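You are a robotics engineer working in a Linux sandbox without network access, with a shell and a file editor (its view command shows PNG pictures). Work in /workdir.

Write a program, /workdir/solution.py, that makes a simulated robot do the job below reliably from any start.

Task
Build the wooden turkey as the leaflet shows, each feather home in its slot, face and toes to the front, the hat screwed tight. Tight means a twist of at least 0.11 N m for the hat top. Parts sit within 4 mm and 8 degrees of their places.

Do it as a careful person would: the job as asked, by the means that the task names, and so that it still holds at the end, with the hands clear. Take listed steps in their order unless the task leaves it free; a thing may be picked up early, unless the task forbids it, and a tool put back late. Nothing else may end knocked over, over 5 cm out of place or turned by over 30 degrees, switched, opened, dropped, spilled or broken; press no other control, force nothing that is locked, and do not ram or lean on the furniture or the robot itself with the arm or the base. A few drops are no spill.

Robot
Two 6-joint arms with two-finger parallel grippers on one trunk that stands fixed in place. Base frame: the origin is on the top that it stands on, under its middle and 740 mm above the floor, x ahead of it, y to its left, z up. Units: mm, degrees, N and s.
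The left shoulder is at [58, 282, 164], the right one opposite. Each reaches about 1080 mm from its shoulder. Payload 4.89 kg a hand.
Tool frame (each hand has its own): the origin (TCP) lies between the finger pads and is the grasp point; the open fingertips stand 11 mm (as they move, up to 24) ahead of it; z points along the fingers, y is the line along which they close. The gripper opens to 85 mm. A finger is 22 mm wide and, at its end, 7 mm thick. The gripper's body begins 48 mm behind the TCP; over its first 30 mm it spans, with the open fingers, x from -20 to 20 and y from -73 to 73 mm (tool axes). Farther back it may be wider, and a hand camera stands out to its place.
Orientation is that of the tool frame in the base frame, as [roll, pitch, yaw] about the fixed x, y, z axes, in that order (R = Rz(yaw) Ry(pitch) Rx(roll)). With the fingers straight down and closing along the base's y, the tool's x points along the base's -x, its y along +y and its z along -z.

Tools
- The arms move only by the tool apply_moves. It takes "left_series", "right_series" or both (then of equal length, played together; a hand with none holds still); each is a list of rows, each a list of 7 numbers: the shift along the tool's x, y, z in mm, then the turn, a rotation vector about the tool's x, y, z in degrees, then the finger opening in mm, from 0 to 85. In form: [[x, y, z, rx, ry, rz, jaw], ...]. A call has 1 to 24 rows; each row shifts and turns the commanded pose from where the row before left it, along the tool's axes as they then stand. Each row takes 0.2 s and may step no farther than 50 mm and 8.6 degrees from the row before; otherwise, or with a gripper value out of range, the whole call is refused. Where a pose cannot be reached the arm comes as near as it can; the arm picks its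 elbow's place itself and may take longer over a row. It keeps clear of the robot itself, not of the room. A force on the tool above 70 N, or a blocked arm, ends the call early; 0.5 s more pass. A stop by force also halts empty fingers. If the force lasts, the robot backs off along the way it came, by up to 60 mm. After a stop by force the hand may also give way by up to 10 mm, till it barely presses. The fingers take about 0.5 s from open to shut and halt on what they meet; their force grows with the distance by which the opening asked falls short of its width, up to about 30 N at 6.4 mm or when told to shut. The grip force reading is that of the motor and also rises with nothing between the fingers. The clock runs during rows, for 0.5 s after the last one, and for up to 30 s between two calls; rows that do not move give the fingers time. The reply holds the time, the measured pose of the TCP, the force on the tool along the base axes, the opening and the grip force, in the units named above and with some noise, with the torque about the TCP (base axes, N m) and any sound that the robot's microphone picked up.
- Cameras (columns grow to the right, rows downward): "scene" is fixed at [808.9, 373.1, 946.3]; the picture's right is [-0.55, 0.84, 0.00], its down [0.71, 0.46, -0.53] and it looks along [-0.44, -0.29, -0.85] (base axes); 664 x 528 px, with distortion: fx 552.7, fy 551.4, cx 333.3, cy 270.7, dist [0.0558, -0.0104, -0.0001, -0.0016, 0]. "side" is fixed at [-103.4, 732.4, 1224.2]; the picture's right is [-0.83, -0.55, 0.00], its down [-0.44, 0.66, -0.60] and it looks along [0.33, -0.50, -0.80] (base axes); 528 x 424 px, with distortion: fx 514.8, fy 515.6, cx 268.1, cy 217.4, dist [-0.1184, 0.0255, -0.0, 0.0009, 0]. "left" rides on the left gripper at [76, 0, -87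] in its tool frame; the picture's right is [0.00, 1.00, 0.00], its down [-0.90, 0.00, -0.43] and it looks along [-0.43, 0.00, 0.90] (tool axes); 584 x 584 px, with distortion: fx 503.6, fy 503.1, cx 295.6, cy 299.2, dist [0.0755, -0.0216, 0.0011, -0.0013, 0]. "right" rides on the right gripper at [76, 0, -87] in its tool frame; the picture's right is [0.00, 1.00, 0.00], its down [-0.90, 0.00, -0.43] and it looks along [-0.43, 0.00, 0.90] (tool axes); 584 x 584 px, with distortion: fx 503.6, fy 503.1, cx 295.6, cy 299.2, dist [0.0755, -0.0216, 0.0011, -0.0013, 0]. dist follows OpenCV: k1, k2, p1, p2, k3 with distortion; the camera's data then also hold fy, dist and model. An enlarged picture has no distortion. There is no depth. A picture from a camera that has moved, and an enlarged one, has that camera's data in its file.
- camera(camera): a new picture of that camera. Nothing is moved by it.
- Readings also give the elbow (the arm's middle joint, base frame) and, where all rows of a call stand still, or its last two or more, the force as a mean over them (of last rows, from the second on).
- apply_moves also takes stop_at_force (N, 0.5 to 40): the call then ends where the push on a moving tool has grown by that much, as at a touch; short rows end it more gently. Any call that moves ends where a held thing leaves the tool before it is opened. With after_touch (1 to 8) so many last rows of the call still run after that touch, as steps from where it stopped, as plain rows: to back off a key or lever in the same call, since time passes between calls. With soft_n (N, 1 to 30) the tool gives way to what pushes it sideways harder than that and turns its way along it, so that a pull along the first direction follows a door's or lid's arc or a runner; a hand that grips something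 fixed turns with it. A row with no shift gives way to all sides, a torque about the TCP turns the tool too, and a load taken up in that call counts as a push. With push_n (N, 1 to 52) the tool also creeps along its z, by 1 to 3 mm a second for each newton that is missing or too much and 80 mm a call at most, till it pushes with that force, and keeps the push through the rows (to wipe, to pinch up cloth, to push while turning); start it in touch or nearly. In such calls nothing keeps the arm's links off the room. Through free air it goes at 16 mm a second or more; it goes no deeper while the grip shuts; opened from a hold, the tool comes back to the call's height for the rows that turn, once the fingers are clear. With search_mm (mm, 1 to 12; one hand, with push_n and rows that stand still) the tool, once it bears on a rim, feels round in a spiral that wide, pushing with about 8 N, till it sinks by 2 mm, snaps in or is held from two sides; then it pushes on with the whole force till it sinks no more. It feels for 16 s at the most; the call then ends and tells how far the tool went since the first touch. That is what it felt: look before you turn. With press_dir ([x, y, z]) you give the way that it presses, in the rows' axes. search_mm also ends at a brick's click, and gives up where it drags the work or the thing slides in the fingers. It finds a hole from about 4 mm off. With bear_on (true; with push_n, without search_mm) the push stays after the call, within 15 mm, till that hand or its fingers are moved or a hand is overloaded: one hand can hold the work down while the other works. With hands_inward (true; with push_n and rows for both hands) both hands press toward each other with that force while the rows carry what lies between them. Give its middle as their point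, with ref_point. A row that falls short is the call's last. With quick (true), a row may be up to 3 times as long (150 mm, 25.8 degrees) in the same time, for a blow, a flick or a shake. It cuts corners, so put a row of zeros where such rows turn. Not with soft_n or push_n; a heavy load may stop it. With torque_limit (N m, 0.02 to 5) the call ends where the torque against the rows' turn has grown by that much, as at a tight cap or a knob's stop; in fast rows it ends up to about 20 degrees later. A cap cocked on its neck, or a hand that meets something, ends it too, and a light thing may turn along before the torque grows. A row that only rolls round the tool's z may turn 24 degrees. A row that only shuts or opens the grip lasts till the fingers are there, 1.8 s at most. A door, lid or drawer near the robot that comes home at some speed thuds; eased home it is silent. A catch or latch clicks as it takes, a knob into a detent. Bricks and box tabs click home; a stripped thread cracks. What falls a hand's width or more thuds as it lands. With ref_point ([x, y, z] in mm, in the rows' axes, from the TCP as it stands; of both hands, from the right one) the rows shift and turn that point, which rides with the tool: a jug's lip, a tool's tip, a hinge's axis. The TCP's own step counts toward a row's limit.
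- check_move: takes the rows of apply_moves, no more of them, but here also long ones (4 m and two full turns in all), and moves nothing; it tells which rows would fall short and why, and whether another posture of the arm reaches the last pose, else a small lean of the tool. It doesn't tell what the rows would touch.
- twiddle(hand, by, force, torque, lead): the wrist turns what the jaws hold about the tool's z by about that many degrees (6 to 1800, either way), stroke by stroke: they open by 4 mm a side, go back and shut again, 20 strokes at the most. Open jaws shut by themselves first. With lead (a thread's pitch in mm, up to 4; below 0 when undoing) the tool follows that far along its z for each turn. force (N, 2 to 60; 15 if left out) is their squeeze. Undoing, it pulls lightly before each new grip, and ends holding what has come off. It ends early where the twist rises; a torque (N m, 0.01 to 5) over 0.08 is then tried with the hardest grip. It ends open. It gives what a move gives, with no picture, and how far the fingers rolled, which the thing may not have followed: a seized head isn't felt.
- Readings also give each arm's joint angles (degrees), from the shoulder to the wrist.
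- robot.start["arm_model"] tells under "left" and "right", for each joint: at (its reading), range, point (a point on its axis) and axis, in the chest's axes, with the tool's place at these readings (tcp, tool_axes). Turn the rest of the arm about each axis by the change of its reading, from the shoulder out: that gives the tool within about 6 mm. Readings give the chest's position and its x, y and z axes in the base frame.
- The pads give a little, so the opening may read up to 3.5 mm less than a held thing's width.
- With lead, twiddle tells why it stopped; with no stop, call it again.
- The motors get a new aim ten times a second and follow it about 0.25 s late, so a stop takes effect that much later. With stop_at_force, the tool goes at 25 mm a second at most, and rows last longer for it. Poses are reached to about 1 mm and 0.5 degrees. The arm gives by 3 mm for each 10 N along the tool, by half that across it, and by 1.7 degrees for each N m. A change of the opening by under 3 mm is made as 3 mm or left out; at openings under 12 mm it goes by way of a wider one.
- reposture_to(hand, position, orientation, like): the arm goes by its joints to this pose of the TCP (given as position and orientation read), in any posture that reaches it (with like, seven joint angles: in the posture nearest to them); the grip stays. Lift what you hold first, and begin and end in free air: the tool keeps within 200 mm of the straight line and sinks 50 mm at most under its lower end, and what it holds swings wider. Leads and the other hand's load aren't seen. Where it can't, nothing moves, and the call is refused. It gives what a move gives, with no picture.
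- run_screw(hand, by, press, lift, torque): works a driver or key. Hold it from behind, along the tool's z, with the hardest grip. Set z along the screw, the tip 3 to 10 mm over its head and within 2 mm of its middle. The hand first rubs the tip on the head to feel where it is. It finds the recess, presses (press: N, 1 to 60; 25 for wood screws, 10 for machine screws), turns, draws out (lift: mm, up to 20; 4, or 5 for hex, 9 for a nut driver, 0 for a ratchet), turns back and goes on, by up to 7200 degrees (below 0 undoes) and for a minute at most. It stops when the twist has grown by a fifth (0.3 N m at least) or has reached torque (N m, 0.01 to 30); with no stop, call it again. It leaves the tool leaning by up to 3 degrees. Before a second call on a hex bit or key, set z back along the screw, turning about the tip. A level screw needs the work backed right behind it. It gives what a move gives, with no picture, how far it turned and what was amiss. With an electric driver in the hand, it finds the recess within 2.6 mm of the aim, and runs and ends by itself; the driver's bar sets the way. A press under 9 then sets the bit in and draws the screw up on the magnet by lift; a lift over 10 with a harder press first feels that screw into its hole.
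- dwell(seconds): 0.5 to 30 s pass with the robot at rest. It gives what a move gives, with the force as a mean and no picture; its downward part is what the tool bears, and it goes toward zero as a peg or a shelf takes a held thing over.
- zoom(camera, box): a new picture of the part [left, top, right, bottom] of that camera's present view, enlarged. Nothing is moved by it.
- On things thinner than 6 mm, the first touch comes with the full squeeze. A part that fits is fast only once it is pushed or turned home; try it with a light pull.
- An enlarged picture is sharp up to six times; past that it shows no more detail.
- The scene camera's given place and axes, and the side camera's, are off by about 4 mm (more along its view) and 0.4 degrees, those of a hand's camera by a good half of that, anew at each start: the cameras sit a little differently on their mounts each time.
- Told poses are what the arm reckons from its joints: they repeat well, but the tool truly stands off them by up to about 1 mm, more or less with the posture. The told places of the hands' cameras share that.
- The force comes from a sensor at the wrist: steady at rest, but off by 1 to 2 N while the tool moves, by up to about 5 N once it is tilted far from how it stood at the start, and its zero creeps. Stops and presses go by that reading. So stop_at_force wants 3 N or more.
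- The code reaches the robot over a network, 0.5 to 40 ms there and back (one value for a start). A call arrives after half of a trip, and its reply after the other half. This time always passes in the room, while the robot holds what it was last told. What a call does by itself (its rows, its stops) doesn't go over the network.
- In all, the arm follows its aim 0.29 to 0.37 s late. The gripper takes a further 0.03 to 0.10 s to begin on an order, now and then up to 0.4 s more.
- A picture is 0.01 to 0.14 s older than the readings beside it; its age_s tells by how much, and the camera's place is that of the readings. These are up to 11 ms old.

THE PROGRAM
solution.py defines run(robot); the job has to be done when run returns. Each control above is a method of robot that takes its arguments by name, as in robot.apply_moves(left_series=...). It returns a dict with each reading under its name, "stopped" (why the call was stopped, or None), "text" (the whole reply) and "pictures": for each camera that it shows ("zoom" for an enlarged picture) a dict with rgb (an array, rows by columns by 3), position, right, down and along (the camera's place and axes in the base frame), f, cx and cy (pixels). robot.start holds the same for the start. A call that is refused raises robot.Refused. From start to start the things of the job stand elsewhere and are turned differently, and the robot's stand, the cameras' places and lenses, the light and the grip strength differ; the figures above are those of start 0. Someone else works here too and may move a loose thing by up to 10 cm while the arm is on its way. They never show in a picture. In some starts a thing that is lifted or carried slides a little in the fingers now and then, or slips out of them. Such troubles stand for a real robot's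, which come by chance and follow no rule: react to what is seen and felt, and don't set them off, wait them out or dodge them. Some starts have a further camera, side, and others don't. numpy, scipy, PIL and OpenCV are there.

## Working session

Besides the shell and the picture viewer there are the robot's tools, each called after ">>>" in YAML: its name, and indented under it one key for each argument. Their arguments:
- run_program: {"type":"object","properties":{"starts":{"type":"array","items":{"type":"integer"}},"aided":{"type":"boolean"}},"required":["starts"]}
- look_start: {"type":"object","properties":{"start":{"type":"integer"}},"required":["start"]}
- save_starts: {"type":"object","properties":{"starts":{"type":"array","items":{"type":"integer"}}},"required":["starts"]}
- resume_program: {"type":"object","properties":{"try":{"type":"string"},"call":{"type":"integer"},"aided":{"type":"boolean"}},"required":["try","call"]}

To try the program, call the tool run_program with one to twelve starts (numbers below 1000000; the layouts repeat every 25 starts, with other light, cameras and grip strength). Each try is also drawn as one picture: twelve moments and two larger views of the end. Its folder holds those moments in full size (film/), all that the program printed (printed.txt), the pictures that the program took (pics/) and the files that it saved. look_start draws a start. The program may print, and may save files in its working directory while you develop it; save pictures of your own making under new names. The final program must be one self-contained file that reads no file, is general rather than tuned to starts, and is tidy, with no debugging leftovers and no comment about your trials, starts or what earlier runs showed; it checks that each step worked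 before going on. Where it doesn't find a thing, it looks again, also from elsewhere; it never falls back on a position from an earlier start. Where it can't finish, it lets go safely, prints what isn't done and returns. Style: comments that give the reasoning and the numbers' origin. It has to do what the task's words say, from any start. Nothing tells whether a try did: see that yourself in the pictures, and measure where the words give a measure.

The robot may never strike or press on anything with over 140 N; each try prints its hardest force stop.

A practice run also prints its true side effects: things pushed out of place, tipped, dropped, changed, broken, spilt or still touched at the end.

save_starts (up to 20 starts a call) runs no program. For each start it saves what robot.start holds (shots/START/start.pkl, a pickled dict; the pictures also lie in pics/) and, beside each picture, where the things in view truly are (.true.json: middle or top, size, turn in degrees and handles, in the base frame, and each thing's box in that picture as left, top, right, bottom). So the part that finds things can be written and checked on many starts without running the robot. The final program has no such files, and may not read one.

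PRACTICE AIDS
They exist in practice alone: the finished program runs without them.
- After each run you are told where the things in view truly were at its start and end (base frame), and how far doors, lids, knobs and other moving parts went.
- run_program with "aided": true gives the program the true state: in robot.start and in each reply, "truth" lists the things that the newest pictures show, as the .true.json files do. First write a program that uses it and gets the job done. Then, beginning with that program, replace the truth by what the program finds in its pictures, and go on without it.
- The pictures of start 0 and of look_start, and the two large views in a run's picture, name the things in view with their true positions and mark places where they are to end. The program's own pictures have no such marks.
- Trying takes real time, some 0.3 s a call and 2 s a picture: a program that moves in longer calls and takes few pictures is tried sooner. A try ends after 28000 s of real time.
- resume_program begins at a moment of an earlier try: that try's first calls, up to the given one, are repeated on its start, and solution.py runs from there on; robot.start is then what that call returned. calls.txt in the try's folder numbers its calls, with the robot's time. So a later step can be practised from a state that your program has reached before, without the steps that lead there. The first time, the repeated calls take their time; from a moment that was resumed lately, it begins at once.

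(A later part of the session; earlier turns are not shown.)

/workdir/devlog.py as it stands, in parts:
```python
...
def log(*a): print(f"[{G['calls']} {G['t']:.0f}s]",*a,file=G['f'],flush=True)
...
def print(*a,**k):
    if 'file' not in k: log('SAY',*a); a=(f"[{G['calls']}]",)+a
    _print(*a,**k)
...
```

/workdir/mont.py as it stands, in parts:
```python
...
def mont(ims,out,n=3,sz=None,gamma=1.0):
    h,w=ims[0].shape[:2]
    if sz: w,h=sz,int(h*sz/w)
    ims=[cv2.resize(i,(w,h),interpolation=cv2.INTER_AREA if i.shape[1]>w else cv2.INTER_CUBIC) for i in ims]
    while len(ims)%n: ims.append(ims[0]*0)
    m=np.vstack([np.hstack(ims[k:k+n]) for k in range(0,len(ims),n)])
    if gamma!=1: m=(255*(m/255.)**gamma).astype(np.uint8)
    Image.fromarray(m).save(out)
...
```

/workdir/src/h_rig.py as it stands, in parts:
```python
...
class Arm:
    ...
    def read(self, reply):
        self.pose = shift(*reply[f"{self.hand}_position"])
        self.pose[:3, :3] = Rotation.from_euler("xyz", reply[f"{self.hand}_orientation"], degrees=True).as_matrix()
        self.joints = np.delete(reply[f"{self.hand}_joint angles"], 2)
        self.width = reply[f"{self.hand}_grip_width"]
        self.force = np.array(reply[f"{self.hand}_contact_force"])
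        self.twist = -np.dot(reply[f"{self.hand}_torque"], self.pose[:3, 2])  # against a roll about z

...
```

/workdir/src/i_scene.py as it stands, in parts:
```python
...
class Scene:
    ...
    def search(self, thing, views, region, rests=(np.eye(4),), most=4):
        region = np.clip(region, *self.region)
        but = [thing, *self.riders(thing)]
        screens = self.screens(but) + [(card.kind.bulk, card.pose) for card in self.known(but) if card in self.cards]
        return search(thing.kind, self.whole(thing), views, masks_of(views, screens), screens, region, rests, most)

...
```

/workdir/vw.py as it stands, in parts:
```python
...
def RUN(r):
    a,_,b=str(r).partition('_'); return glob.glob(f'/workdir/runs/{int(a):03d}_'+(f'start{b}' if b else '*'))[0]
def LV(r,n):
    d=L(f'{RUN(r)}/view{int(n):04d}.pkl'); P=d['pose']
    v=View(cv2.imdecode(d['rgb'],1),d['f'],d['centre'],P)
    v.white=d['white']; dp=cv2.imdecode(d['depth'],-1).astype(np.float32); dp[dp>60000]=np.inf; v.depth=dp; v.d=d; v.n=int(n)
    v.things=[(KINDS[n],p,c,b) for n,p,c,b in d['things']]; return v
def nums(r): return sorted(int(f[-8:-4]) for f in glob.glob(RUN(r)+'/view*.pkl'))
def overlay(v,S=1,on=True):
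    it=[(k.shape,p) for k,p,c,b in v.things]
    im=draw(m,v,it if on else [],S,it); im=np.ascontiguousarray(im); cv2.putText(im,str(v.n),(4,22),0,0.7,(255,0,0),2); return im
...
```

View /workdir/runs/037_start30/film.png

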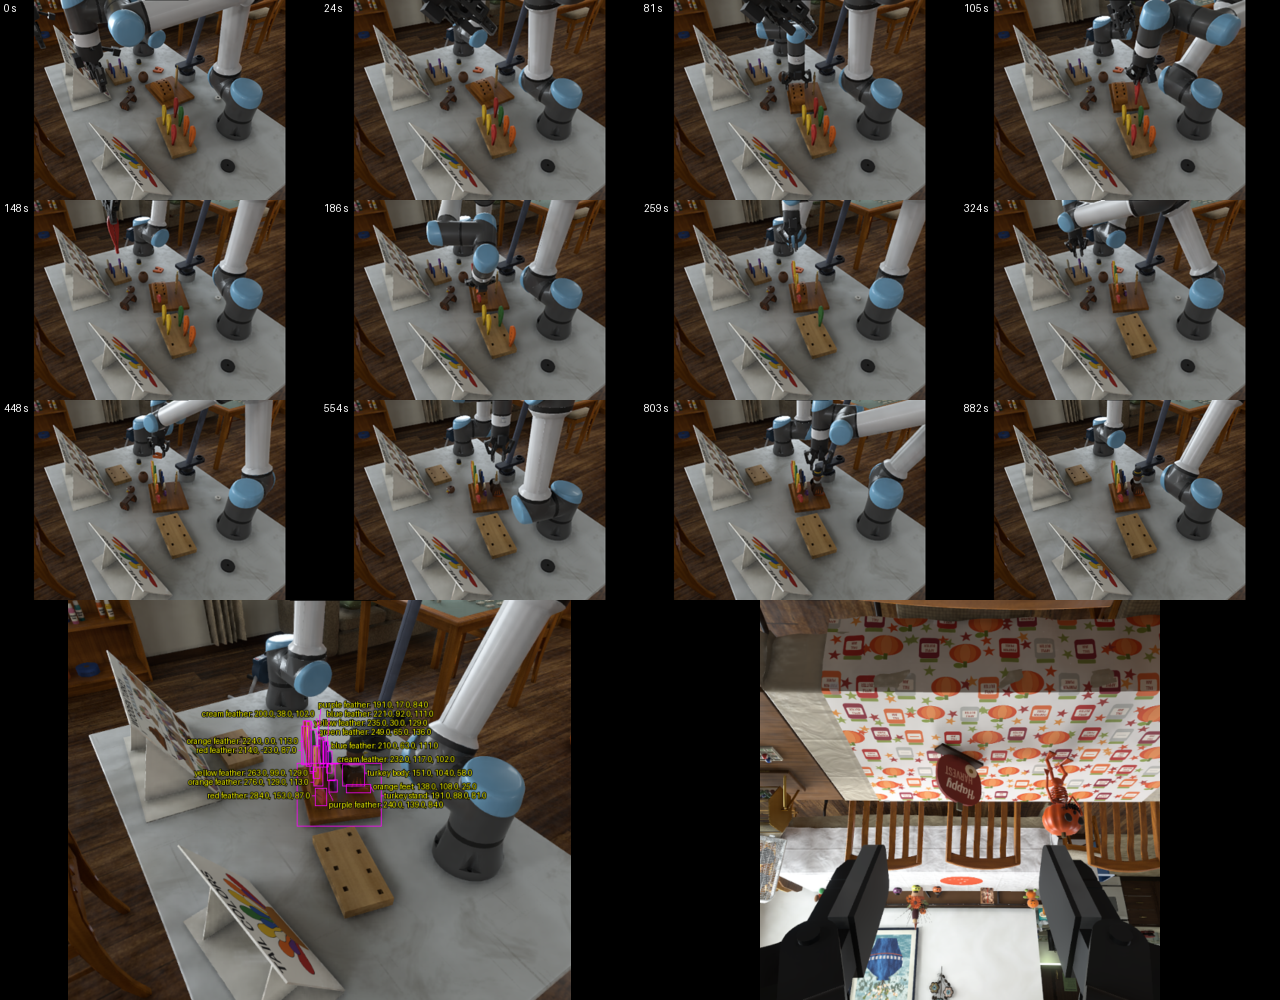

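>>> run_program:
  starts: [62,75,76,79,82,86]

```text
start 62: the program ran to its end; ended at 907 s after 535 calls; force stops 0; side effects: none; picture: runs/041_start62/film.png
truly, at the start (base frame, mm): turkey stand middle [399.0, -123.0, 81.0], turned 89.0 degrees; red feather middle [309.0, 93.0, 75.0], turned -124.0 degrees; orange feather middle [404.0, 231.0, 75.0], turned -124.0 degrees; yellow feather middle [410.0, 126.0, 75.0], turned -124.0 degrees; green feather middle [341.0, 139.0, 75.0], turned -124.0 degrees; yellow feather middle [378.0, 80.0, 75.0], turned -124.0 degrees; orange feather middle [373.0, 185.0, 75.0], turned -124.0 degrees; red feather middle [441.0, 172.0, 75.0], turned -124.0 degrees; purple feather middle [391.0, -437.0, 51.0], turned -80.0 degrees; cream feather middle [324.0, -425.0, 51.0], turned -80.0 degrees; blue feather middle [383.0, -390.0, 51.0], turned -80.0 degrees; blue feather middle [315.0, -378.0, 51.0], turned -80.0 degrees; cream feather middle [400.0, -485.0, 51.0], turned -80.0 degrees; purple feather middle [332.0, -472.0, 51.0], turned -80.0 degrees; orange feet middle [139.0, -294.0, 5.0], turned -1.0 degrees; turkey body middle [200.0, -190.0, 28.0], turned -161.0 degrees
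truly, at the end (base frame, mm): turkey stand middle [395.0, -122.0, 81.0], turned 90.0 degrees; red feather middle [332.0, -216.0, 87.0], turned 90.0 degrees; orange feather middle [333.0, -52.0, 113.0], turned -90.0 degrees; yellow feather middle [333.0, -84.0, 129.0], turned -90.0 degrees; green feather middle [332.0, -121.0, 136.0], turned -90.0 degrees; yellow feather middle [332.0, -159.0, 129.0], turned -90.0 degrees; orange feather middle [332.0, -191.0, 113.0], turned -90.0 degrees; red feather middle [333.0, -27.0, 87.0], turned -90.0 degrees; purple feather middle [368.0, -187.0, 84.0], turned -90.0 degrees; cream feather middle [368.0, -79.0, 102.0], turned -90.0 degrees; blue feather middle [368.0, -137.0, 111.0], turned -90.0 degrees; blue feather middle [369.0, -106.0, 111.0], turned -90.0 degrees; cream feather middle [368.0, -164.0, 102.0], turned 90.0 degrees; purple feather middle [369.0, -56.0, 84.0], turned -90.0 degrees; orange feet middle [452.0, -122.0, 25.0], turned 90.0 degrees; turkey body middle [438.0, -122.0, 58.0], turned 179.0 degrees
[198] Trying again: the short purple feather did not go in.
[231] Trying again: the short cream feather did not go in.
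[331] Trying again: the feet has been moved.
[535] The turkey is built and its hat is tight.

start 75: the program ran to its end; ended at 777 s after 468 calls; force stops 0; side effects: none; picture: runs/041_start75/film.png
truly, at the start (base frame, mm): turkey stand middle [245.0, 82.0, 81.0], turned -91.0 degrees; red feather middle [308.0, 331.0, 75.0], turned -107.0 degrees; orange feather middle [356.0, 492.0, 75.0], turned -107.0 degrees; yellow feather middle [393.0, 393.0, 75.0], turned -107.0 degrees; green feather middle [324.0, 385.0, 75.0], turned -107.0 degrees; yellow feather middle [377.0, 340.0, 75.0], turned -107.0 degrees; orange feather middle [340.0, 439.0, 75.0], turned -107.0 degrees; red feather middle [410.0, 447.0, 75.0], turned -107.0 degrees; purple feather middle [377.0, -163.0, 51.0], turned -62.0 degrees; cream feather middle [309.0, -172.0, 51.0], turned -62.0 degrees; blue feather middle [354.0, -121.0, 51.0], turned -62.0 degrees; blue feather middle [286.0, -130.0, 51.0], turned -62.0 degrees; cream feather middle [399.0, -206.0, 51.0], turned -62.0 degrees; purple feather middle [331.0, -214.0, 51.0], turned -62.0 degrees; orange feet middle [152.0, 276.0, 5.0], turned -6.0 degrees; turkey body middle [36.0, -280.0, 28.0], turned -138.0 degrees
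truly, at the end (base frame, mm): turkey stand middle [245.0, 64.0, 81.0], turned -90.0 degrees; red feather middle [308.0, -30.0, 87.0], turned 90.0 degrees; orange feather middle [310.0, -5.0, 113.0], turned 90.0 degrees; yellow feather middle [308.0, 27.0, 129.0], turned -90.0 degrees; green feather middle [308.0, 64.0, 136.0], turned -90.0 degrees; yellow feather middle [310.0, 102.0, 129.0], turned -90.0 degrees; orange feather middle [310.0, 134.0, 113.0], turned -90.0 degrees; red feather middle [308.0, 159.0, 87.0], turned -90.0 degrees; purple feather middle [272.0, 130.0, 84.0], turned 90.0 degrees; cream feather middle [273.0, 107.0, 102.0], turned -90.0 degrees; blue feather middle [272.0, 80.0, 111.0], turned -90.0 degrees; blue feather middle [273.0, 49.0, 111.0], turned -90.0 degrees; cream feather middle [273.0, 21.0, 102.0], turned -90.0 degrees; purple feather middle [273.0, -2.0, 84.0], turned -90.0 degrees; orange feet middle [189.0, 64.0, 25.0], turned -90.0 degrees; turkey body middle [203.0, 64.0, 58.0], turned 1.0 degrees
[468] The turkey is built and its hat is tight.

start 76: the program ran to its end; ended at 825 s after 491 calls; force stops 0; side effects: none; picture: runs/041_start76/film.png
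truly, at the start (base frame, mm): turkey stand middle [505.0, 82.0, 81.0], turned -170.0 degrees; red feather middle [331.0, 230.0, 75.0], turned -87.0 degrees; orange feather middle [322.0, 398.0, 75.0], turned -87.0 degrees; yellow feather middle [391.0, 318.0, 75.0], turned -87.0 degrees; green feather middle [328.0, 286.0, 75.0], turned -87.0 degrees; yellow feather middle [394.0, 262.0, 75.0], turned -87.0 degrees; orange feather middle [325.0, 342.0, 75.0], turned -87.0 degrees; red feather middle [388.0, 374.0, 75.0], turned -87.0 degrees; purple feather middle [391.0, -187.0, 51.0], turned -106.0 degrees; cream feather middle [336.0, -147.0, 51.0], turned -106.0 degrees; blue feather middle [404.0, -141.0, 51.0], turned -106.0 degrees; blue feather middle [349.0, -101.0, 51.0], turned -106.0 degrees; cream feather middle [378.0, -234.0, 51.0], turned -106.0 degrees; purple feather middle [323.0, -193.0, 51.0], turned -106.0 degrees; orange feet middle [226.0, -10.0, 5.0], turned -148.0 degrees; turkey body middle [128.0, -128.0, 28.0], turned -113.0 degrees
truly, at the end (base frame, mm): turkey stand middle [446.0, 68.0, 81.0], turned -137.0 degrees; red feather middle [558.0, 87.0, 87.0], turned -137.0 degrees; orange feather middle [438.0, -24.0, 113.0], turned -137.0 degrees; yellow feather middle [462.0, -4.0, 129.0], turned -137.0 degrees; green feather middle [489.0, 22.0, 136.0], turned -136.0 degrees; yellow feather middle [516.0, 48.0, 129.0], turned -137.0 degrees; orange feather middle [540.0, 70.0, 113.0], turned -137.0 degrees; red feather middle [420.0, -42.0, 87.0], turned -137.0 degrees; purple feather middle [513.0, 93.0, 84.0], turned 43.0 degrees; cream feather middle [496.0, 78.0, 102.0], turned -137.0 degrees; blue feather middle [476.0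, 59.0, 111.0], turned -137.0 degrees; blue feather middle [453.0, 38.0, 111.0], turned -137.0 degrees; cream feather middle [433.0, 19.0, 102.0], turned -137.0 degrees; purple feather middle [417.0, 3.0, 84.0], turned -137.0 degrees; orange feet middle [407.0, 110.0, 25.0], turned -137.0 degrees; turkey body middle [417.0, 99.0, 58.0], turned -49.0 degrees
[87] Trying again: the long red feather did not go in.
[491] The turkey is built and its hat is tight.

start 79: the program ran to its end; ended at 922 s after 539 calls; force stops 0; side effects: none; picture: runs/041_start79/film.png
truly, at the start (base frame, mm): turkey stand middle [225.0, -118.0, 81.0], turned -170.0 degrees; red feather middle [248.0, 60.0, 75.0], turned -104.0 degrees; orange feather middle [288.0, 223.0, 75.0], turned -104.0 degrees; yellow feather middle [330.0, 126.0, 75.0], turned -104.0 degrees; green feather middle [261.0, 114.0, 75.0], turned -104.0 degrees; yellow feather middle [316.0, 72.0, 75.0], turned -104.0 degrees; orange feather middle [275.0, 168.0, 75.0], turned -104.0 degrees; red feather middle [343.0, 180.0, 75.0], turned -104.0 degrees; purple feather middle [311.0, -344.0, 51.0], turned -83.0 degrees; cream feather middle [244.0, -328.0, 51.0], turned -83.0 degrees; blue feather middle [305.0, -296.0, 51.0], turned -83.0 degrees; blue feather middle [238.0, -280.0, 51.0], turned -83.0 degrees; cream feather middle [317.0, -391.0, 51.0], turned -83.0 degrees; purple feather middle [250.0, -376.0, 51.0], turned -83.0 degrees; orange feet middle [482.0, -29.0, 5.0], turned -105.0 degrees; turkey body middle [386.0, -536.0, 28.0], turned 106.0 degrees
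truly, at the end (base frame, mm): turkey stand middle [236.0, -92.0, 81.0], turned -171.0 degrees; red feather middle [339.0, -141.0, 87.0], turned -171.0 degrees; orange feather middle [177.0, -165.0, 113.0], turned -171.0 degrees; yellow feather middle [209.0, -162.0, 129.0], turned -171.0 degrees; green feather middle [245.0, -155.0, 136.0], turned -171.0 degrees; yellow feather middle [282.0, -149.0, 129.0], turned -171.0 degrees; orange feather middle [314.0, -143.0, 113.0], turned -171.0 degrees; red feather middle [152.0, -169.0, 87.0], turned -171.0 degrees; purple feather middle [305.0, -109.0, 84.0], turned 9.0 degrees; cream feather middle [282.0, -113.0, 102.0], turned 9.0 degrees; blue feather middle [225.0, -121.0, 111.0], turned -171.0 degrees; blue feather middle [255.0, -117.0, 111.0], turned 9.0 degrees; cream feather middle [198.0, -126.0, 102.0], turned -171.0 degrees; purple feather middle [175.0, -129.0, 84.0], turned 9.0 degrees; orange feet middle [227.0, -37.0, 25.0], turned -171.0 degrees; turkey body middle [229.0, -50.0, 58.0], turned -171.0 degrees
[439] Trying again: the brim is not where it was.
[539] The turkey is built and its hat is tight.

start 82: the program ran to its end; ended at 754 s after 458 calls; force stops 0; side effects: none; picture: runs/041_start82/film.png
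truly, at the start (base frame, mm): turkey stand middle [383.0, 145.0, 81.0], turned -95.0 degrees; red feather middle [286.0, 352.0, 75.0], turned -58.0 degrees; orange feather middle [197.0, 495.0, 75.0], turned -58.0 degrees; yellow feather middle [296.0, 457.0, 75.0], turned -58.0 degrees; green feather middle [256.0, 399.0, 75.0], turned -58.0 degrees; yellow feather middle [325.0, 409.0, 75.0], turned -58.0 degrees; orange feather middle [227.0, 447.0, 75.0], turned -58.0 degrees; red feather middle [266.0, 505.0, 75.0], turned -58.0 degrees; purple feather middle [241.0, -106.0, 51.0], turned -103.0 degrees; cream feather middle [184.0, -69.0, 51.0], turned -103.0 degrees; blue feather middle [252.0, -60.0, 51.0], turned -103.0 degrees; blue feather middle [195.0, -22.0, 51.0], turned -103.0 degrees; cream feather middle [230.0, -153.0, 51.0], turned -103.0 degrees; purple feather middle [173.0, -115.0, 51.0], turned -103.0 degrees; orange feet middle [174.0, 97.0, 5.0], turned 91.0 degrees; turkey body middle [300.0, -230.0, 28.0], turned 171.0 degrees
truly, at the end (base frame, mm): turkey stand middle [382.0, 145.0, 81.0], turned -95.0 degrees; red feather middle [454.0, 233.0, 87.0], turned -95.0 degrees; orange feather middle [440.0, 70.0, 113.0], turned 85.0 degrees; yellow feather middle [441.0, 102.0, 129.0], turned 85.0 degrees; green feather middle [445.0, 139.0, 136.0], turned -95.0 degrees; yellow feather middle [450.0, 176.0, 129.0], turned -95.0 degrees; orange feather middle [453.0, 208.0, 113.0], turned -95.0 degrees; red feather middle [436.0, 45.0, 87.0], turned -95.0 degrees; purple feather middle [415.0, 208.0, 84.0], turned -95.0 degrees; cream feather middle [413.0, 185.0, 102.0], turned -95.0 degrees; blue feather middle [411.0, 158.0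, 111.0], turned -95.0 degrees; blue feather middle [407.0, 127.0, 111.0], turned -95.0 degrees; cream feather middle [405.0, 100.0, 102.0], turned -95.0 degrees; purple feather middle [403.0, 77.0, 84.0], turned -95.0 degrees; orange feet middle [326.0, 150.0, 25.0], turned -96.0 degrees; turkey body middle [340.0, 149.0, 58.0], turned 174.0 degrees
[458] The turkey is built and its hat is tight.

start 86: the program ran to its end; ended at 776 s after 480 calls; force stops 0; side effects: none; picture: runs/041_start86/film.png
truly, at the start (base frame, mm): turkey stand middle [301.0, 118.0, 81.0], turned -90.0 degrees; red feather middle [345.0, 275.0, 75.0], turned -89.0 degrees; orange feather middle [343.0, 443.0, 75.0], turned -89.0 degrees; yellow feather middle [408.0, 359.0, 75.0], turned -89.0 degrees; green feather middle [344.0, 331.0, 75.0], turned -89.0 degrees; yellow feather middle [408.0, 303.0, 75.0], turned -89.0 degrees; orange feather middle [343.0, 387.0, 75.0], turned -89.0 degrees; red feather middle [407.0, 415.0, 75.0], turned -89.0 degrees; purple feather middle [397.0, -105.0, 51.0], turned -90.0 degrees; cream feather middle [333.0, -81.0, 51.0], turned -90.0 degrees; blue feather middle [397.0, -57.0, 51.0], turned -90.0 degrees; blue feather middle [332.0, -33.0, 51.0], turned -90.0 degrees; cream feather middle [397.0, -153.0, 51.0], turned -90.0 degrees; purple feather middle [333.0, -129.0, 51.0], turned -90.0 degrees; orange feet middle [178.0, -52.0, 5.0], turned -118.0 degrees; turkey body middle [524.0, 118.0, 28.0], turned 25.0 degrees
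truly, at the end (base frame, mm): turkey stand middle [297.0, 116.0, 81.0], turned -94.0 degrees; red feather middle [366.0, 206.0, 87.0], turned 86.0 degrees; orange feather middle [354.0, 43.0, 113.0], turned -94.0 degrees; yellow feather middle [357.0, 75.0, 129.0], turned 86.0 degrees; green feather middle [360.0, 112.0, 136.0], turned -94.0 degrees; yellow feather middle [362.0, 149.0, 129.0], turned -94.0 degrees; orange feather middle [365.0, 181.0, 113.0], turned -94.0 degrees; red feather middle [352.0, 18.0, 87.0], turned 86.0 degrees; purple feather middle [328.0, 180.0, 84.0], turned -94.0 degrees; cream feather middle [326.0, 157.0, 102.0], turned -94.0 degrees; blue feather middle [325.0, 130.0, 111.0], turned -94.0 degrees; blue feather middle [323.0, 99.0, 111.0], turned -94.0 degrees; cream feather middle [321.0, 72.0, 102.0], turned -94.0 degrees; purple feather middle [319.0, 49.0, 84.0], turned -94.0 degrees; orange feet middle [241.0, 120.0, 25.0], turned -94.0 degrees; turkey body middle [254.0, 119.0, 58.0], turned -6.0 degrees
[253] Trying again: the short blue feather did not go in.
[480] The turkey is built and its hat is tight.
```

```bash
cd /workdir; cat > chk.py <<'EOF'
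"""chk.py RUN: unusual log lines, and the last views of the turkey"""
from why import *
import re,os
ims=[]
for d in sorted(glob.glob(f'runs/{int(sys.argv[1]):03d}_*')):
    r=sys.argv[1]+'_'+d.split('start')[1]; T=open(d+'/log.txt').read().split('\n')
    print(r,'| fails',sum('None' in l and ' way ' in l for l in T),'| sinks',' '.join(l.split(': ')[-1] for l in T if re.search('sink (feet|body|wings|collar|head|brim|hat)',l)),'| twist',[l.split('before ')[-1] for l,n in zip(T,T[1:]) if 'holds twist True' in n], 'cpu',[l for l in T if 'cpu' in l][-1].split('cpu')[-1])
    for l in T:
        if '!' in l and 'since the first touch' not in l and 'twiddle fingers rolled' not in l or 'leant' in l: print('   ',l[:200])
    n=nums(r)[-1]; v=LV(r,n); ims.append(overlay(v,1,False))
mont(ims,'v/a.png',3 if len(ims)<7 else 4,520 if len(ims)<7 else 420,1.0)
EOF
python3 chk.py 41
```

```text
41_62 | fails 0 | sinks 74.4 52.3 8.1 1.1 1.2 1.6 7.6 | twist ['0.16'] cpu  54
41_75 | fails 0 | sinks 74.3 84.4 12.1 0.2 1.9 2.0 7.5 | twist ['0.21'] cpu  38
41_76 | fails 1 | sinks 75.0 52.6 11.6 0.9 0.7 1.2 7.5 | twist ['0.26'] cpu  50
41_79 | fails 6 | sinks 78.4 51.7 11.2 0.6 1.3 1.8 8.0 | twist ['0.24'] cpu  53
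41_82 | fails 0 | sinks 78.5 52.1 12.4 3.8 1.0 0.9 8.4 | twist ['0.22'] cpu  44
41_86 | fails 0 | sinks 78.2 102.5 12.5 -0.5 0.4 0.2 7.3 | twist ['0.21'] cpu  38
```

View /workdir/v/a.png

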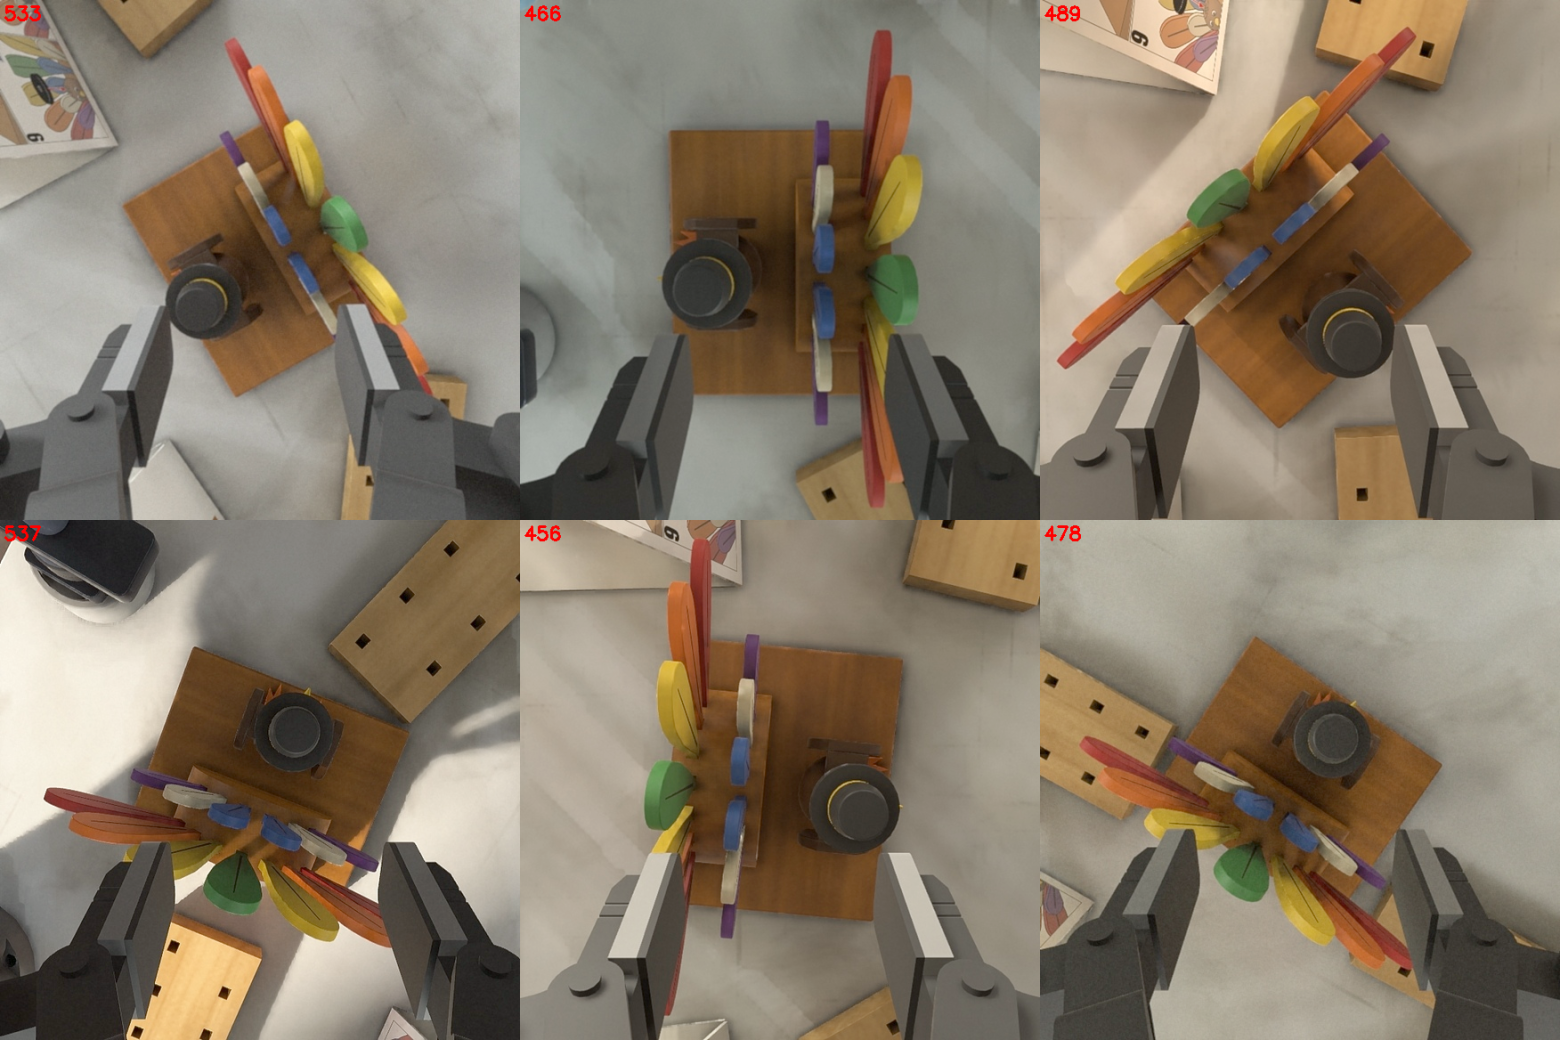

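```bash
cd /workdir && sed -n '30,$p' src/a_head.py; cat src/b_kin.py src/c_shapes.py src/e_vision.py
```

```text
    """The turn by a rotation vector."""
    pose = np.eye(4)
    pose[:3, :3] = cv2.Rodrigues(np.radians([float(x), float(y), float(z)]))[0]
    return pose


def inv(pose):
    out = np.eye(4)
    out[:3, :3] = pose[:3, :3].T
    out[:3, 3] = -pose[:3, :3].T @ pose[:3, 3]
    return out


def apply(pose, points):
    return np.asarray(points, float) @ pose[:3, :3].T + pose[:3, 3]


def placed(poses, points):
    """The points under each of n poses: (n, points, 3)."""
    return np.asarray(points, float) @ poses[:, :3, :3].transpose(0, 2, 1) + poses[:, None, :3, 3]


def step_between(a, b):
    """Shift and rotation vector that lead from pose a to pose b, in a's axes."""
    rel = inv(a) @ b
    return np.r_[rel[:3, 3], Rotation.from_matrix(rel[:3, :3]).as_rotvec(degrees=True)]


def stepped(step):
    return shift(*step[:3]) @ turn(*step[3:])


def gap(a, b):
    """Distance and angle between two poses."""
    step = step_between(a, b)
    return np.linalg.norm(step[:3]), np.linalg.norm(step[3:])


def on_table(x, y, yaw=0.0, z=0.0):
    return shift(x, y, z) @ turn(z=yaw)


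def yaw_of(pose):
    return math.degrees(math.atan2(pose[1, 0], pose[0, 0]))


def unit(v):
    v = np.asarray(v, float)
    return v / np.maximum(np.linalg.norm(v, axis=-1, keepdims=True), 1e-9)


DOWN = turn(y=180)  # the tool with its fingers straight down


# ---------------------------------------------------------------- arms
# The link lengths are read off robot.start["arm_model"]. The right arm is the left one's
# mirror image. Joint vectors leave out the third joint, which is locked.

HANDS = ("left", "right")
MIRROR = np.diag([1.0, -1.0, 1.0, 1.0])
BASE = np.array([60.0, 420.0, 164.0])
UPPER_ARM, FOREARM, WRIST_LINK, TOOL_LENGTH = 425.0, 392.0, 100.0, 242.0
SHOULDER_OUT, ELBOW_IN, WRIST_OUT = 138.0, 131.0, 127.0
# The joints' ranges less a margin; the elbow and the wrist also stay off their
# stretched postures, where small steps of the tool need large ones of the joints.
JOINT_LOW = np.array([-165.0, -90.0, 14.0, -62.0, 14.0, -171.0])
JOINT_HIGH = np.array([165.0, 108.0, 160.0, 268.0, 166.0, 171.0])
LEAST_AHEAD = 90.0  # with the wrist nearer over the column than this, the column would have to whirl
CAMERA_AT = np.array([76.0, 0.0, -87.0])  # the hand camera in the tool frame
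CAMERA_LEAN = 25.5  # its view leans toward the fingers by this angle


def other(hand):
    return HANDS[hand == "left"]


def turns_about(axis, angles):
    return Rotation.from_rotvec(np.outer(angles, axis), degrees=True).as_matrix()


def forward(hand, joints):
    """For n joint vectors: the 8 points from base to TCP (n, 8, 3) and the tool's poses."""
    q = np.atleast_2d(joints)
    column = turns_about(Z, -q[:, 0])
    upper = column @ turns_about(Y, q[:, 1])
    fore = upper @ turns_about(Y, q[:, 2])
    wrist = fore @ turns_about(Y, -q[:, 3])
    tool = wrist @ turns_about(X, q[:, 4] - 90) @ turns_about(Z, q[:, 5]) @ DOWN[:3, :3]
    side = column[:, :, 1]
    links = [np.tile(BASE, (len(q), 1)), -SHOULDER_OUT * side, UPPER_ARM * upper[:, :, 2],
             ELBOW_IN * side, FOREARM * fore[:, :, 2], -WRIST_OUT * side,
             WRIST_LINK * wrist[:, :, 0], TOOL_LENGTH * tool[:, :, 2]]
    points = np.cumsum(np.stack(links, 1), 1)
    poses = np.tile(np.eye(4), (len(q), 1, 1))
    poses[:, :3, :3], poses[:, :3, 3] = tool, points[:, -1]
    if hand == "right":
        return points * [1, -1, 1], MIRROR @ poses @ MIRROR
    return points, poses


def wrist_ahead(joints):
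    """How far the wrist stands ahead of the column, in the arm's plane."""
    _, shoulder, elbow, wrist = np.radians(np.atleast_2d(joints)[:, :4].T)
    return UPPER_ARM * np.sin(shoulder) + FOREARM * np.sin(shoulder + elbow) + WRIST_LINK * np.cos(shoulder + elbow - wrist)


def inverse(hand, pose):
    """The joints for a tool pose, with elbow and wrist as at the start; None if out of reach."""
    if hand == "right":
        pose = MIRROR @ pose @ MIRROR
    wrist = pose[:3, 3] - TOOL_LENGTH * pose[:3, 2] - BASE
    offset = SHOULDER_OUT - ELBOW_IN + WRIST_OUT
    ahead = wrist[0] ** 2 + wrist[1] ** 2 - offset ** 2
    if ahead < LEAST_AHEAD ** 2:
        return None
    ahead = math.sqrt(ahead)
    heading = math.atan2(wrist[1], wrist[0]) + math.atan2(offset, ahead)
    rest = turn(z=-math.degrees(heading)) @ pose @ DOWN
    pitch = math.atan2(rest[0, 2], rest[2, 2])
    x, z = ahead - WRIST_LINK * math.cos(pitch), wrist[2] + WRIST_LINK * math.sin(pitch)
    bend = (x * x + z * z - UPPER_ARM ** 2 - FOREARM ** 2) / (2 * UPPER_ARM * FOREARM)
    if abs(bend) > 1:
        return None
    elbow = math.acos(bend)
    shoulder = math.atan2(x, z) - math.atan2(FOREARM * math.sin(elbow), UPPER_ARM + FOREARM * bend)
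    q = np.degrees([-heading, shoulder, elbow, shoulder + elbow - pitch,
                    math.acos(np.clip(rest[1, 2], -1, 1)), math.atan2(rest[1, 0], rest[1, 1])])
    return q if np.all(q >= JOINT_LOW) and np.all(q <= JOINT_HIGH) else None


def aimed_at(target, distance, heading, lean):
    """The tool pose whose camera sees target from that distance.

    The view leans from straight down by lean, toward the direction heading."""
    pose = turn(z=heading) @ turn(y=CAMERA_LEAN - lean) @ DOWN
    along = pose[:3, :3] @ turn(y=-CAMERA_LEAN)[:3, 2]
    pose[:3, 3] = np.asarray(target) - distance * along - pose[:3, :3] @ CAMERA_AT
    return pose


def looking(eye, target, heading):
    """The tool pose with the camera at eye, aimed at target, the picture's foot toward heading."""
    along = unit(np.subtract(target, eye))
    right = unit(np.cross(turn(z=heading)[:3, 0], along))
    pose = np.eye(4)
    pose[:3, :3] = np.c_[np.cross(right, along), right, along]
    pose = pose @ turn(y=CAMERA_LEAN)
    pose[:3, 3] = eye - pose[:3, :3] @ CAMERA_AT
    return pose


# ---------------------------------------------------------------- shapes

class Shape:
    """A rigid thing as convex solids, with sample points along all edges that a camera may see.

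    marks are closed lines that lie on a face (rims of holes), each with that face's normal."""

    def __init__(self, solids, marks=(), pitch=2.0):
        hulls = [ConvexHull(np.asarray(solid, float)) for solid in solids]
        self.marks = list(marks)
        self.corners = [hull.points[hull.vertices] for hull in hulls]
        self.planes = [np.unique(hull.equations.round(5), axis=0) for hull in hulls]
        everything = np.vstack(self.corners)
        self.low, self.high = everything.min(0), everything.max(0)
        self.middle = (self.low + self.high) / 2
        self.radius = np.linalg.norm(everything - self.middle, axis=1).max()
        samples = []
        for index, hull in enumerate(hulls):
            rows = np.vstack([self.along(*edge, pitch) for edge in self.hull_edges(hull)])
            for planes in self.planes[:index] + self.planes[index + 1:]:  # seams are no edges
                rows = rows[(rows[:, :3] @ planes[:, :3].T + planes[:, 3]).max(1) > 0.3]
            samples.append(rows)
        for loop, normal in marks:
            samples += [self.along(a, b, normal, normal, min(pitch, 1.5))
                        for a, b in zip(loop, np.roll(loop, -1, 0))]
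        samples = np.vstack(samples)
        self.points, self.tangents, self.normal_a, self.normal_b = np.split(samples[:, :12], 4, 1)
        self.length = samples[:, 12]
        bend = np.sum(self.normal_a * self.normal_b, 1)
        self.is_mark, self.is_crease = bend > 0.999999, bend < 0.8

    @staticmethod
    def hull_edges(hull):
        normals = hull.equations[:, :3]
        for face, (corners, neighbours) in enumerate(zip(hull.simplices, hull.neighbors)):
            for k, neighbour in enumerate(neighbours):
                if neighbour > face and normals[face] @ normals[neighbour] < 0.9999:
                    a, b = hull.points[np.delete(corners, k)]
                    yield a, b, normals[face], normals[neighbour]

    @staticmethod
    def along(a, b, normal_a, normal_b, pitch):
        length = np.linalg.norm(b - a)
        count = max(1, round(length / pitch))
        points = a + np.outer((np.arange(count) + 0.5) / count, b - a)
        return np.c_[points, np.tile(np.r_[(b - a) / length, normal_a, normal_b, length / count], (count, 1))]

    def inner_points(self, count=60):
        """Points spread through the solids and up to 2.5 mm from their faces."""
        points = np.random.default_rng(0).uniform(self.low, self.high, (200 * count, 3))
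        return points[self.distance(points) < -2.5][:count]

    def distance(self, points):
        """About how far points lie outside; never more than they truly do."""
        outside = np.min([(points @ planes[:, :3].T + planes[:, 3]).max(-1) for planes in self.planes], 0)
        boxed = np.linalg.norm(points - np.clip(points, self.low, self.high), axis=-1)
        return np.where(boxed > 0, np.maximum(outside, boxed), outside)

    def hides(self, eye, points):
        """Which of the points lie behind this shape as seen from eye (both in its frame)."""
        rays = points - eye
        reach = np.linalg.norm(rays, axis=1)
        rays = rays / reach[:, None]
        toward = self.middle - eye
        near = np.flatnonzero((toward @ toward - (rays @ toward) ** 2 < self.radius ** 2))
        hidden = np.zeros(len(points), bool)
        for planes in self.planes if len(near) else ():
            slope = rays[near] @ planes[:, :3].T
            # The solids are shrunk a little, so that they do not hide their own outline.
            cut = -(planes[:, :3] @ eye + planes[:, 3] + 0.15) / np.where(abs(slope) < 1e-9, 1e-9, slope)
            enter = np.where(slope < 0, cut, 0).max(1)
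            leave = np.where(slope >= 0, cut, np.inf).min(1)
            hidden[near] |= enter < np.minimum(leave, reach[near])
        return hidden


def block(x, y, z):
    """The corners of a box, given its ranges."""
    return np.array([(a, b, c) for a in x for b in y for c in z], float)


def slab(outline, axis, faces):
    """A flat outline, drawn out along one axis between two faces."""
    return np.vstack([np.insert(np.asarray(outline, float), axis, face, 1) for face in faces])


def ring(radius, z, count=36):
    angles = np.arange(count) * 2 * np.pi / count
    return np.c_[radius * np.cos(angles), radius * np.sin(angles), np.full(count, z)]


def lathed(profile, count=36):
    return np.vstack([ring(radius, z, count) for radius, z in profile])


def barrel(radius, end_radius, height):
    """The profile of an ellipsoid with flat ends."""
    return [(math.sqrt(radius ** 2 - (radius ** 2 - end_radius ** 2) * t * t), (t + 1) * height / 2)
            for t in (-1, -0.82, -0.6, -0.33, 0, 0.33, 0.6, 0.82, 1)]


def opening(pose, x, y):
    """The rim of an x by y hole in the face that pose's z stands on."""
    return apply(pose, np.array([(-x, -y, 0), (x, -y, 0), (x, y, 0), (-x, y, 0)]) / 2), pose[:3, 2]


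def mirrored(half):
    """A whole outline from its half at x > 0."""
    return [(sign * x, y) for x, y in half for sign in (-1, 1)]


# ---------------------------------------------------------------- pictures

TABLE = np.array([(-90.0, -760.0), (690.0, 760.0)])  # bounds within which the table top lies
CLEAR_EDGE = 0.12  # an edge's contrast over two pixels; grain gives about 0.04


class View:
    """A picture without distortion and the pose of its camera (x right, y down, z ahead)."""

    def __init__(self, rgb, f, centre, pose):
        self.rgb, self.f, self.centre, self.pose = rgb, f, centre, pose
        self.size = np.array(rgb.shape[1::-1])
        # Logarithms make contrast independent of the light; the 16 keeps down grain in the dark.
        self.smooth = cv2.GaussianBlur(np.float32(rgb) + 16, (0, 0), 0.7)
        self.log = np.log(self.smooth)
        self.depth = np.full(rgb.shape[:2], np.inf, np.float32)  # of the robot, where it shows
        self.white = None  # the table's colour
        self.flows = {}

    @classmethod
    def of(cls, picture):
        rgb, f, centre = np.asarray(picture["rgb"], np.uint8), picture["f"], np.array([picture["cx"], picture["cy"]])
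        if picture.get("dist") is not None:
            seen, flat = (np.array([[f, 0, centre[0]], [0, fy, centre[1]], [0, 0, 1]]) for fy in (picture.get("fy", f), f))
            maps = cv2.initUndistortRectifyMap(seen, np.array(picture["dist"], float), None, flat,
                                               rgb.shape[1::-1], cv2.CV_32FC1)
            rgb = cv2.remap(rgb, *maps, cv2.INTER_CUBIC, borderMode=cv2.BORDER_REPLICATE)
        pose = shift(*picture["position"])
        pose[:3, :3] = Rotation.from_matrix(np.c_[picture["right"], picture["down"], picture["along"]]).as_matrix()
        return cls(rgb, f, centre, pose)

    def project(self, points):
        """The pixels of points and their depths."""
        local = apply(inv(self.pose), points)
        return self.f * local[..., :2] / np.maximum(local[..., 2:], 1) + self.centre, local[..., 2]

    def rays(self, pixels):
        flat = (np.asarray(pixels, float) - self.centre) / self.f
        return np.concatenate([flat, np.ones_like(flat[..., :1])], -1) @ self.pose[:3, :3].T

    def paint(self, image, solid, value, rim=3):
        """Fills the outline of a convex solid, and rim pixels round it."""
        pixels, depths = self.project(solid)
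        if np.sum(depths > 15) > 2:
            hull = cv2.convexHull(np.clip(pixels[depths > 15], -2e4, 2e4).astype(np.int32))
            cv2.fillConvexPoly(image, hull, value)
            cv2.polylines(image, [hull], True, value, 2 * rim)

    def note_robot(self, balls, own_gripper):
        ball = lathed([(0.5, -0.87), (1.03, 0), (0.5, 0.87)], 10) @ self.pose[:3, :3].T
        depths = self.project(balls[:, :3])[1]
        for index in np.argsort(-depths):
            if depths[index] > 1.2 * balls[index, 3]:
                self.paint(self.depth, balls[index, :3] + ball * balls[index, 3], depths[index])
        for solid in own_gripper:
            self.paint(self.depth, solid, 0.0, rim=round(self.f / 200))

    def note_white(self, default):
        """Takes the pale, greyish pixels within the table's bounds for the table's colour."""
        pixels = np.stack(np.meshgrid(*[np.arange(5, size, 10) for size in self.size]), -1).reshape(-1, 2)
        rays = self.rays(pixels)
        spots = self.pose[:3, 3] + rays * self.pose[2, 3] / np.maximum(-rays[:, 2:], 0.01)
        free = np.all((spots[:, :2] > TABLE[0]) & (spots[:, :2] < TABLE[1]), 1)
        colours = self.log[pixels[:, 1], pixels[:, 0]][free & np.isinf(self.depth[pixels[:, 1], pixels[:, 0]])]
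        grey = colours[(np.ptp(colours, axis=1) < 0.33) & (colours.mean(1) > 4.5)]
        self.white = np.median(grey, 0) if len(grey) > 150 else default

    def shows(self, pixels, depths, depth_image=None):
        """Which points, as projected, lie in the picture and not behind the robot."""
        inside = np.all((pixels > 3) & (pixels < self.size - 4), -1) & (depths > 15)
        column, row = np.moveaxis(np.clip(pixels, 0, self.size - 1).astype(int), -1, 0)
        return inside & (depths < (self.depth if depth_image is None else depth_image)[row, column])

    def sees(self, points, screens=()):
        seen = self.shows(*self.project(points))
        for shape, pose in screens:
            if seen.any():
                back = inv(pose)
                seen[seen] = ~shape.hides(apply(back, self.pose[:3, 3]), apply(back, points[seen]))
        return seen

    def tints(self, pixels):
        """The colours at pixels, in the terms of COLOURS."""
        return (self.sample(self.log, pixels) - self.white) @ np.array(
            [[1 / 3, 1, 0], [1 / 3, -1, 1], [1 / 3, 0, -1]], np.float32)

    def edge_flow(self, blur):
        """The edges as vectors at twice the angle of their normals, so that clutter cancels in the blur."""
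        if blur not in self.flows:
            x, y = (cv2.Sobel(self.log, -1, *order, scale=0.25) for order in ((1, 0), (0, 1)))
            flow = np.dstack([np.sum(x * x - y * y, 2), np.sum(2 * x * y, 2)])
            flow /= np.linalg.norm(flow, axis=2, keepdims=True) + CLEAR_EDGE ** 2
            self.flows[blur] = cv2.GaussianBlur(flow, (0, 0), blur) * blur
        return self.flows[blur]

    def sample(self, image, pixels):
        pixels = pixels.astype(np.float32)
        flat = pixels.reshape(len(pixels), -1, 2)
        out = cv2.remap(image, flat[..., 0], flat[..., 1], cv2.INTER_LINEAR, borderMode=cv2.BORDER_REPLICATE)
        return out.reshape(pixels.shape[:-1] + image.shape[2:])


@dataclass
class Trace:
    """Edge samples of a shape in one view, and the edges that the picture has across each."""
    view: View
    points: np.ndarray  # in the shape's frame
    across: np.ndarray  # unit normals in the picture
    weight: np.ndarray
    scale: np.ndarray  # pixels for each mm
    found: np.ndarray = None  # (samples, 4): places of the picture's edges along across
    strength: np.ndarray = None  # their contrast, from 0 to 1


def visible_edges(view, shape, pose, screens=(), most=400):
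    """The outline, creases and marks of a shape that the view shows at this pose."""
    eye = apply(inv(pose), view.pose[:3, 3])
    toward = unit(eye - shape.points)
    facing_a, facing_b = np.sum(toward * shape.normal_a, 1), np.sum(toward * shape.normal_b, 1)
    outline = facing_a * facing_b < 0
    inner = (shape.is_crease | shape.is_mark) & (np.minimum(facing_a, facing_b) > 0.2)
    chosen = np.flatnonzero(outline | inner)
    chosen = chosen[view.sees(apply(pose, shape.points[chosen]), [(shape, pose), *screens])]
    chosen = chosen[np.linspace(0, len(chosen) - 1, min(most, len(chosen))).astype(int)]
    points = apply(pose, shape.points[chosen])
    pixels, depths = view.project(points)
    run = view.project(points + shape.tangents[chosen] @ pose[:3, :3].T)[0] - pixels
    scale = view.f / depths
    # Creases often have next to no contrast; edges seen end-on count for little.
    weight = np.where(outline | shape.is_mark, 1.0, 0.3)[chosen] * np.minimum(
        shape.length[chosen] * np.linalg.norm(run, axis=1) / scale, 1.0)
    return Trace(view, shape.points[chosen], unit(run[:, ::-1] * [1, -1]), weight, scale)


def find_edges(trace, pose, reach):
    """Looks across each sample, reach mm to either side, for the four clearest edges."""
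    view, across = trace.view, trace.across
    pixels = view.project(apply(pose, trace.points))[0]
    half = int(np.clip(reach * np.median(trace.scale), 4, 60))
    line = pixels[:, None] + np.arange(-half - 2, half + 3)[:, None] * across[:, None]
    sideways = (across[:, ::-1] * [1, -1])[:, None]
    profile = sum(view.sample(view.smooth, line + k * sideways) for k in (-1.5, 0, 1.5)) / 3
    # Edges are placed by the plain slope: in the logarithm they would lie toward their dark side.
    slope = np.linalg.norm(profile[:, 2:] - profile[:, :-2], axis=2)
    before, here, after = slope[:, :-2], slope[:, 1:-1], slope[:, 2:]
    contrast = np.linalg.norm(np.log(profile[:, 3:-1] / profile[:, 1:-3]), axis=2)
    peaks = np.where((here >= before) & (here > after), contrast, 0)
    place = np.arange(-half, half + 1) + (before - after) / 2 / np.minimum(before + after - 2 * here, -1e-6)
    best = np.argsort(-peaks, 1)[:, :4]
    peaks = np.take_along_axis(peaks, best, 1)
    trace.found = np.take_along_axis(place, best, 1) + np.sum(pixels * across, 1)[:, None]
    trace.strength = peaks ** 2 / (peaks ** 2 + CLEAR_EDGE ** 2)


def pull(trace, pose, blur):
    """How far (mm) the picture's edges lie off the samples, how surely, and the derivatives.

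    Edges within about blur mm attract. The derivatives are by a step of the shape in its own axes."""
    view = trace.view
    relative = inv(view.pose) @ pose
    local = apply(relative, trace.points)
    pixels = view.f * local[:, :2] / local[:, 2:] + view.centre
    miss = (trace.found - np.sum(pixels * trace.across, 1)[:, None]) / trace.scale[:, None]
    spread = np.maximum(blur, 0.8 / trace.scale)[:, None]
    likely = trace.strength * np.exp(-0.5 * np.minimum((miss / spread) ** 2, 50))
    total = likely.sum(1) + 1e-9
    normal = np.c_[trace.across, -np.sum(trace.across * local[:, :2], 1) / local[:, 2]]
    own = normal @ relative[:3, :3]
    return np.sum(likely * miss, 1) / total, likely.max(1), np.c_[own, np.radians(np.cross(trace.points, own))]


@dataclass
class Fit:
    pose: np.ndarray
    match: float  # the share of the expected edges that the pictures have
    count: float  # how many edge samples that is reckoned from


def best_of(fits):
    return max(fits, key=lambda fit: fit.match)


def fit_pose(shape, pose, views, doubt, screens=(), reach=4.0, finest=0.25, frame=None):
    """Moves a shape until its edges lie on those of the pictures.

    doubt is how far the given pose may be wrong: mm along and degrees about the axes of frame,
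    which is the pose itself if left out."""
    first, inside = pose, np.eye(4) if frame is None else inv(frame) @ pose
    carry = np.kron(np.eye(2), inside[:3, :3])  # from a step in the shape's axes to one in frame's
    carry[:3, 3:] = np.radians(np.cross(inside[:3, 3], inside[:3, :3].T).T)
    stiffness = carry.T @ np.diag(1 / np.square(doubt)) @ carry
    match = count = 0.0
    for reach in np.geomspace(reach, max(3 * finest, 0.6), 3):
        traces = [visible_edges(view, shape, pose, screens) for view in views]
        traces = [trace for trace in traces if len(trace.points) > 5]
        if not traces:
            return Fit(first, 0.0, 0.0)
        for trace in traces:
            find_edges(trace, pose, 1.5 * reach)
        for blur in np.geomspace(reach * 0.7, reach / 3, 4):
            matrix, vector = stiffness.copy(), -stiffness @ step_between(first, pose)
            match = count = 0.0
            for trace in traces:
                miss, sure, slopes = pull(trace, pose, blur)
                weight = trace.weight * sure / (sure + 0.15) * sure / np.maximum(blur, 0.8 / trace.scale) ** 2
                matrix += slopes.T @ (weight[:, None] * slopes)
                vector += slopes.T @ (weight * miss)
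                match, count = match + trace.weight @ sure, count + trace.weight.sum()
            pose = pose @ stepped(np.linalg.solve(matrix, vector))
    return Fit(pose, match / count, count)
```

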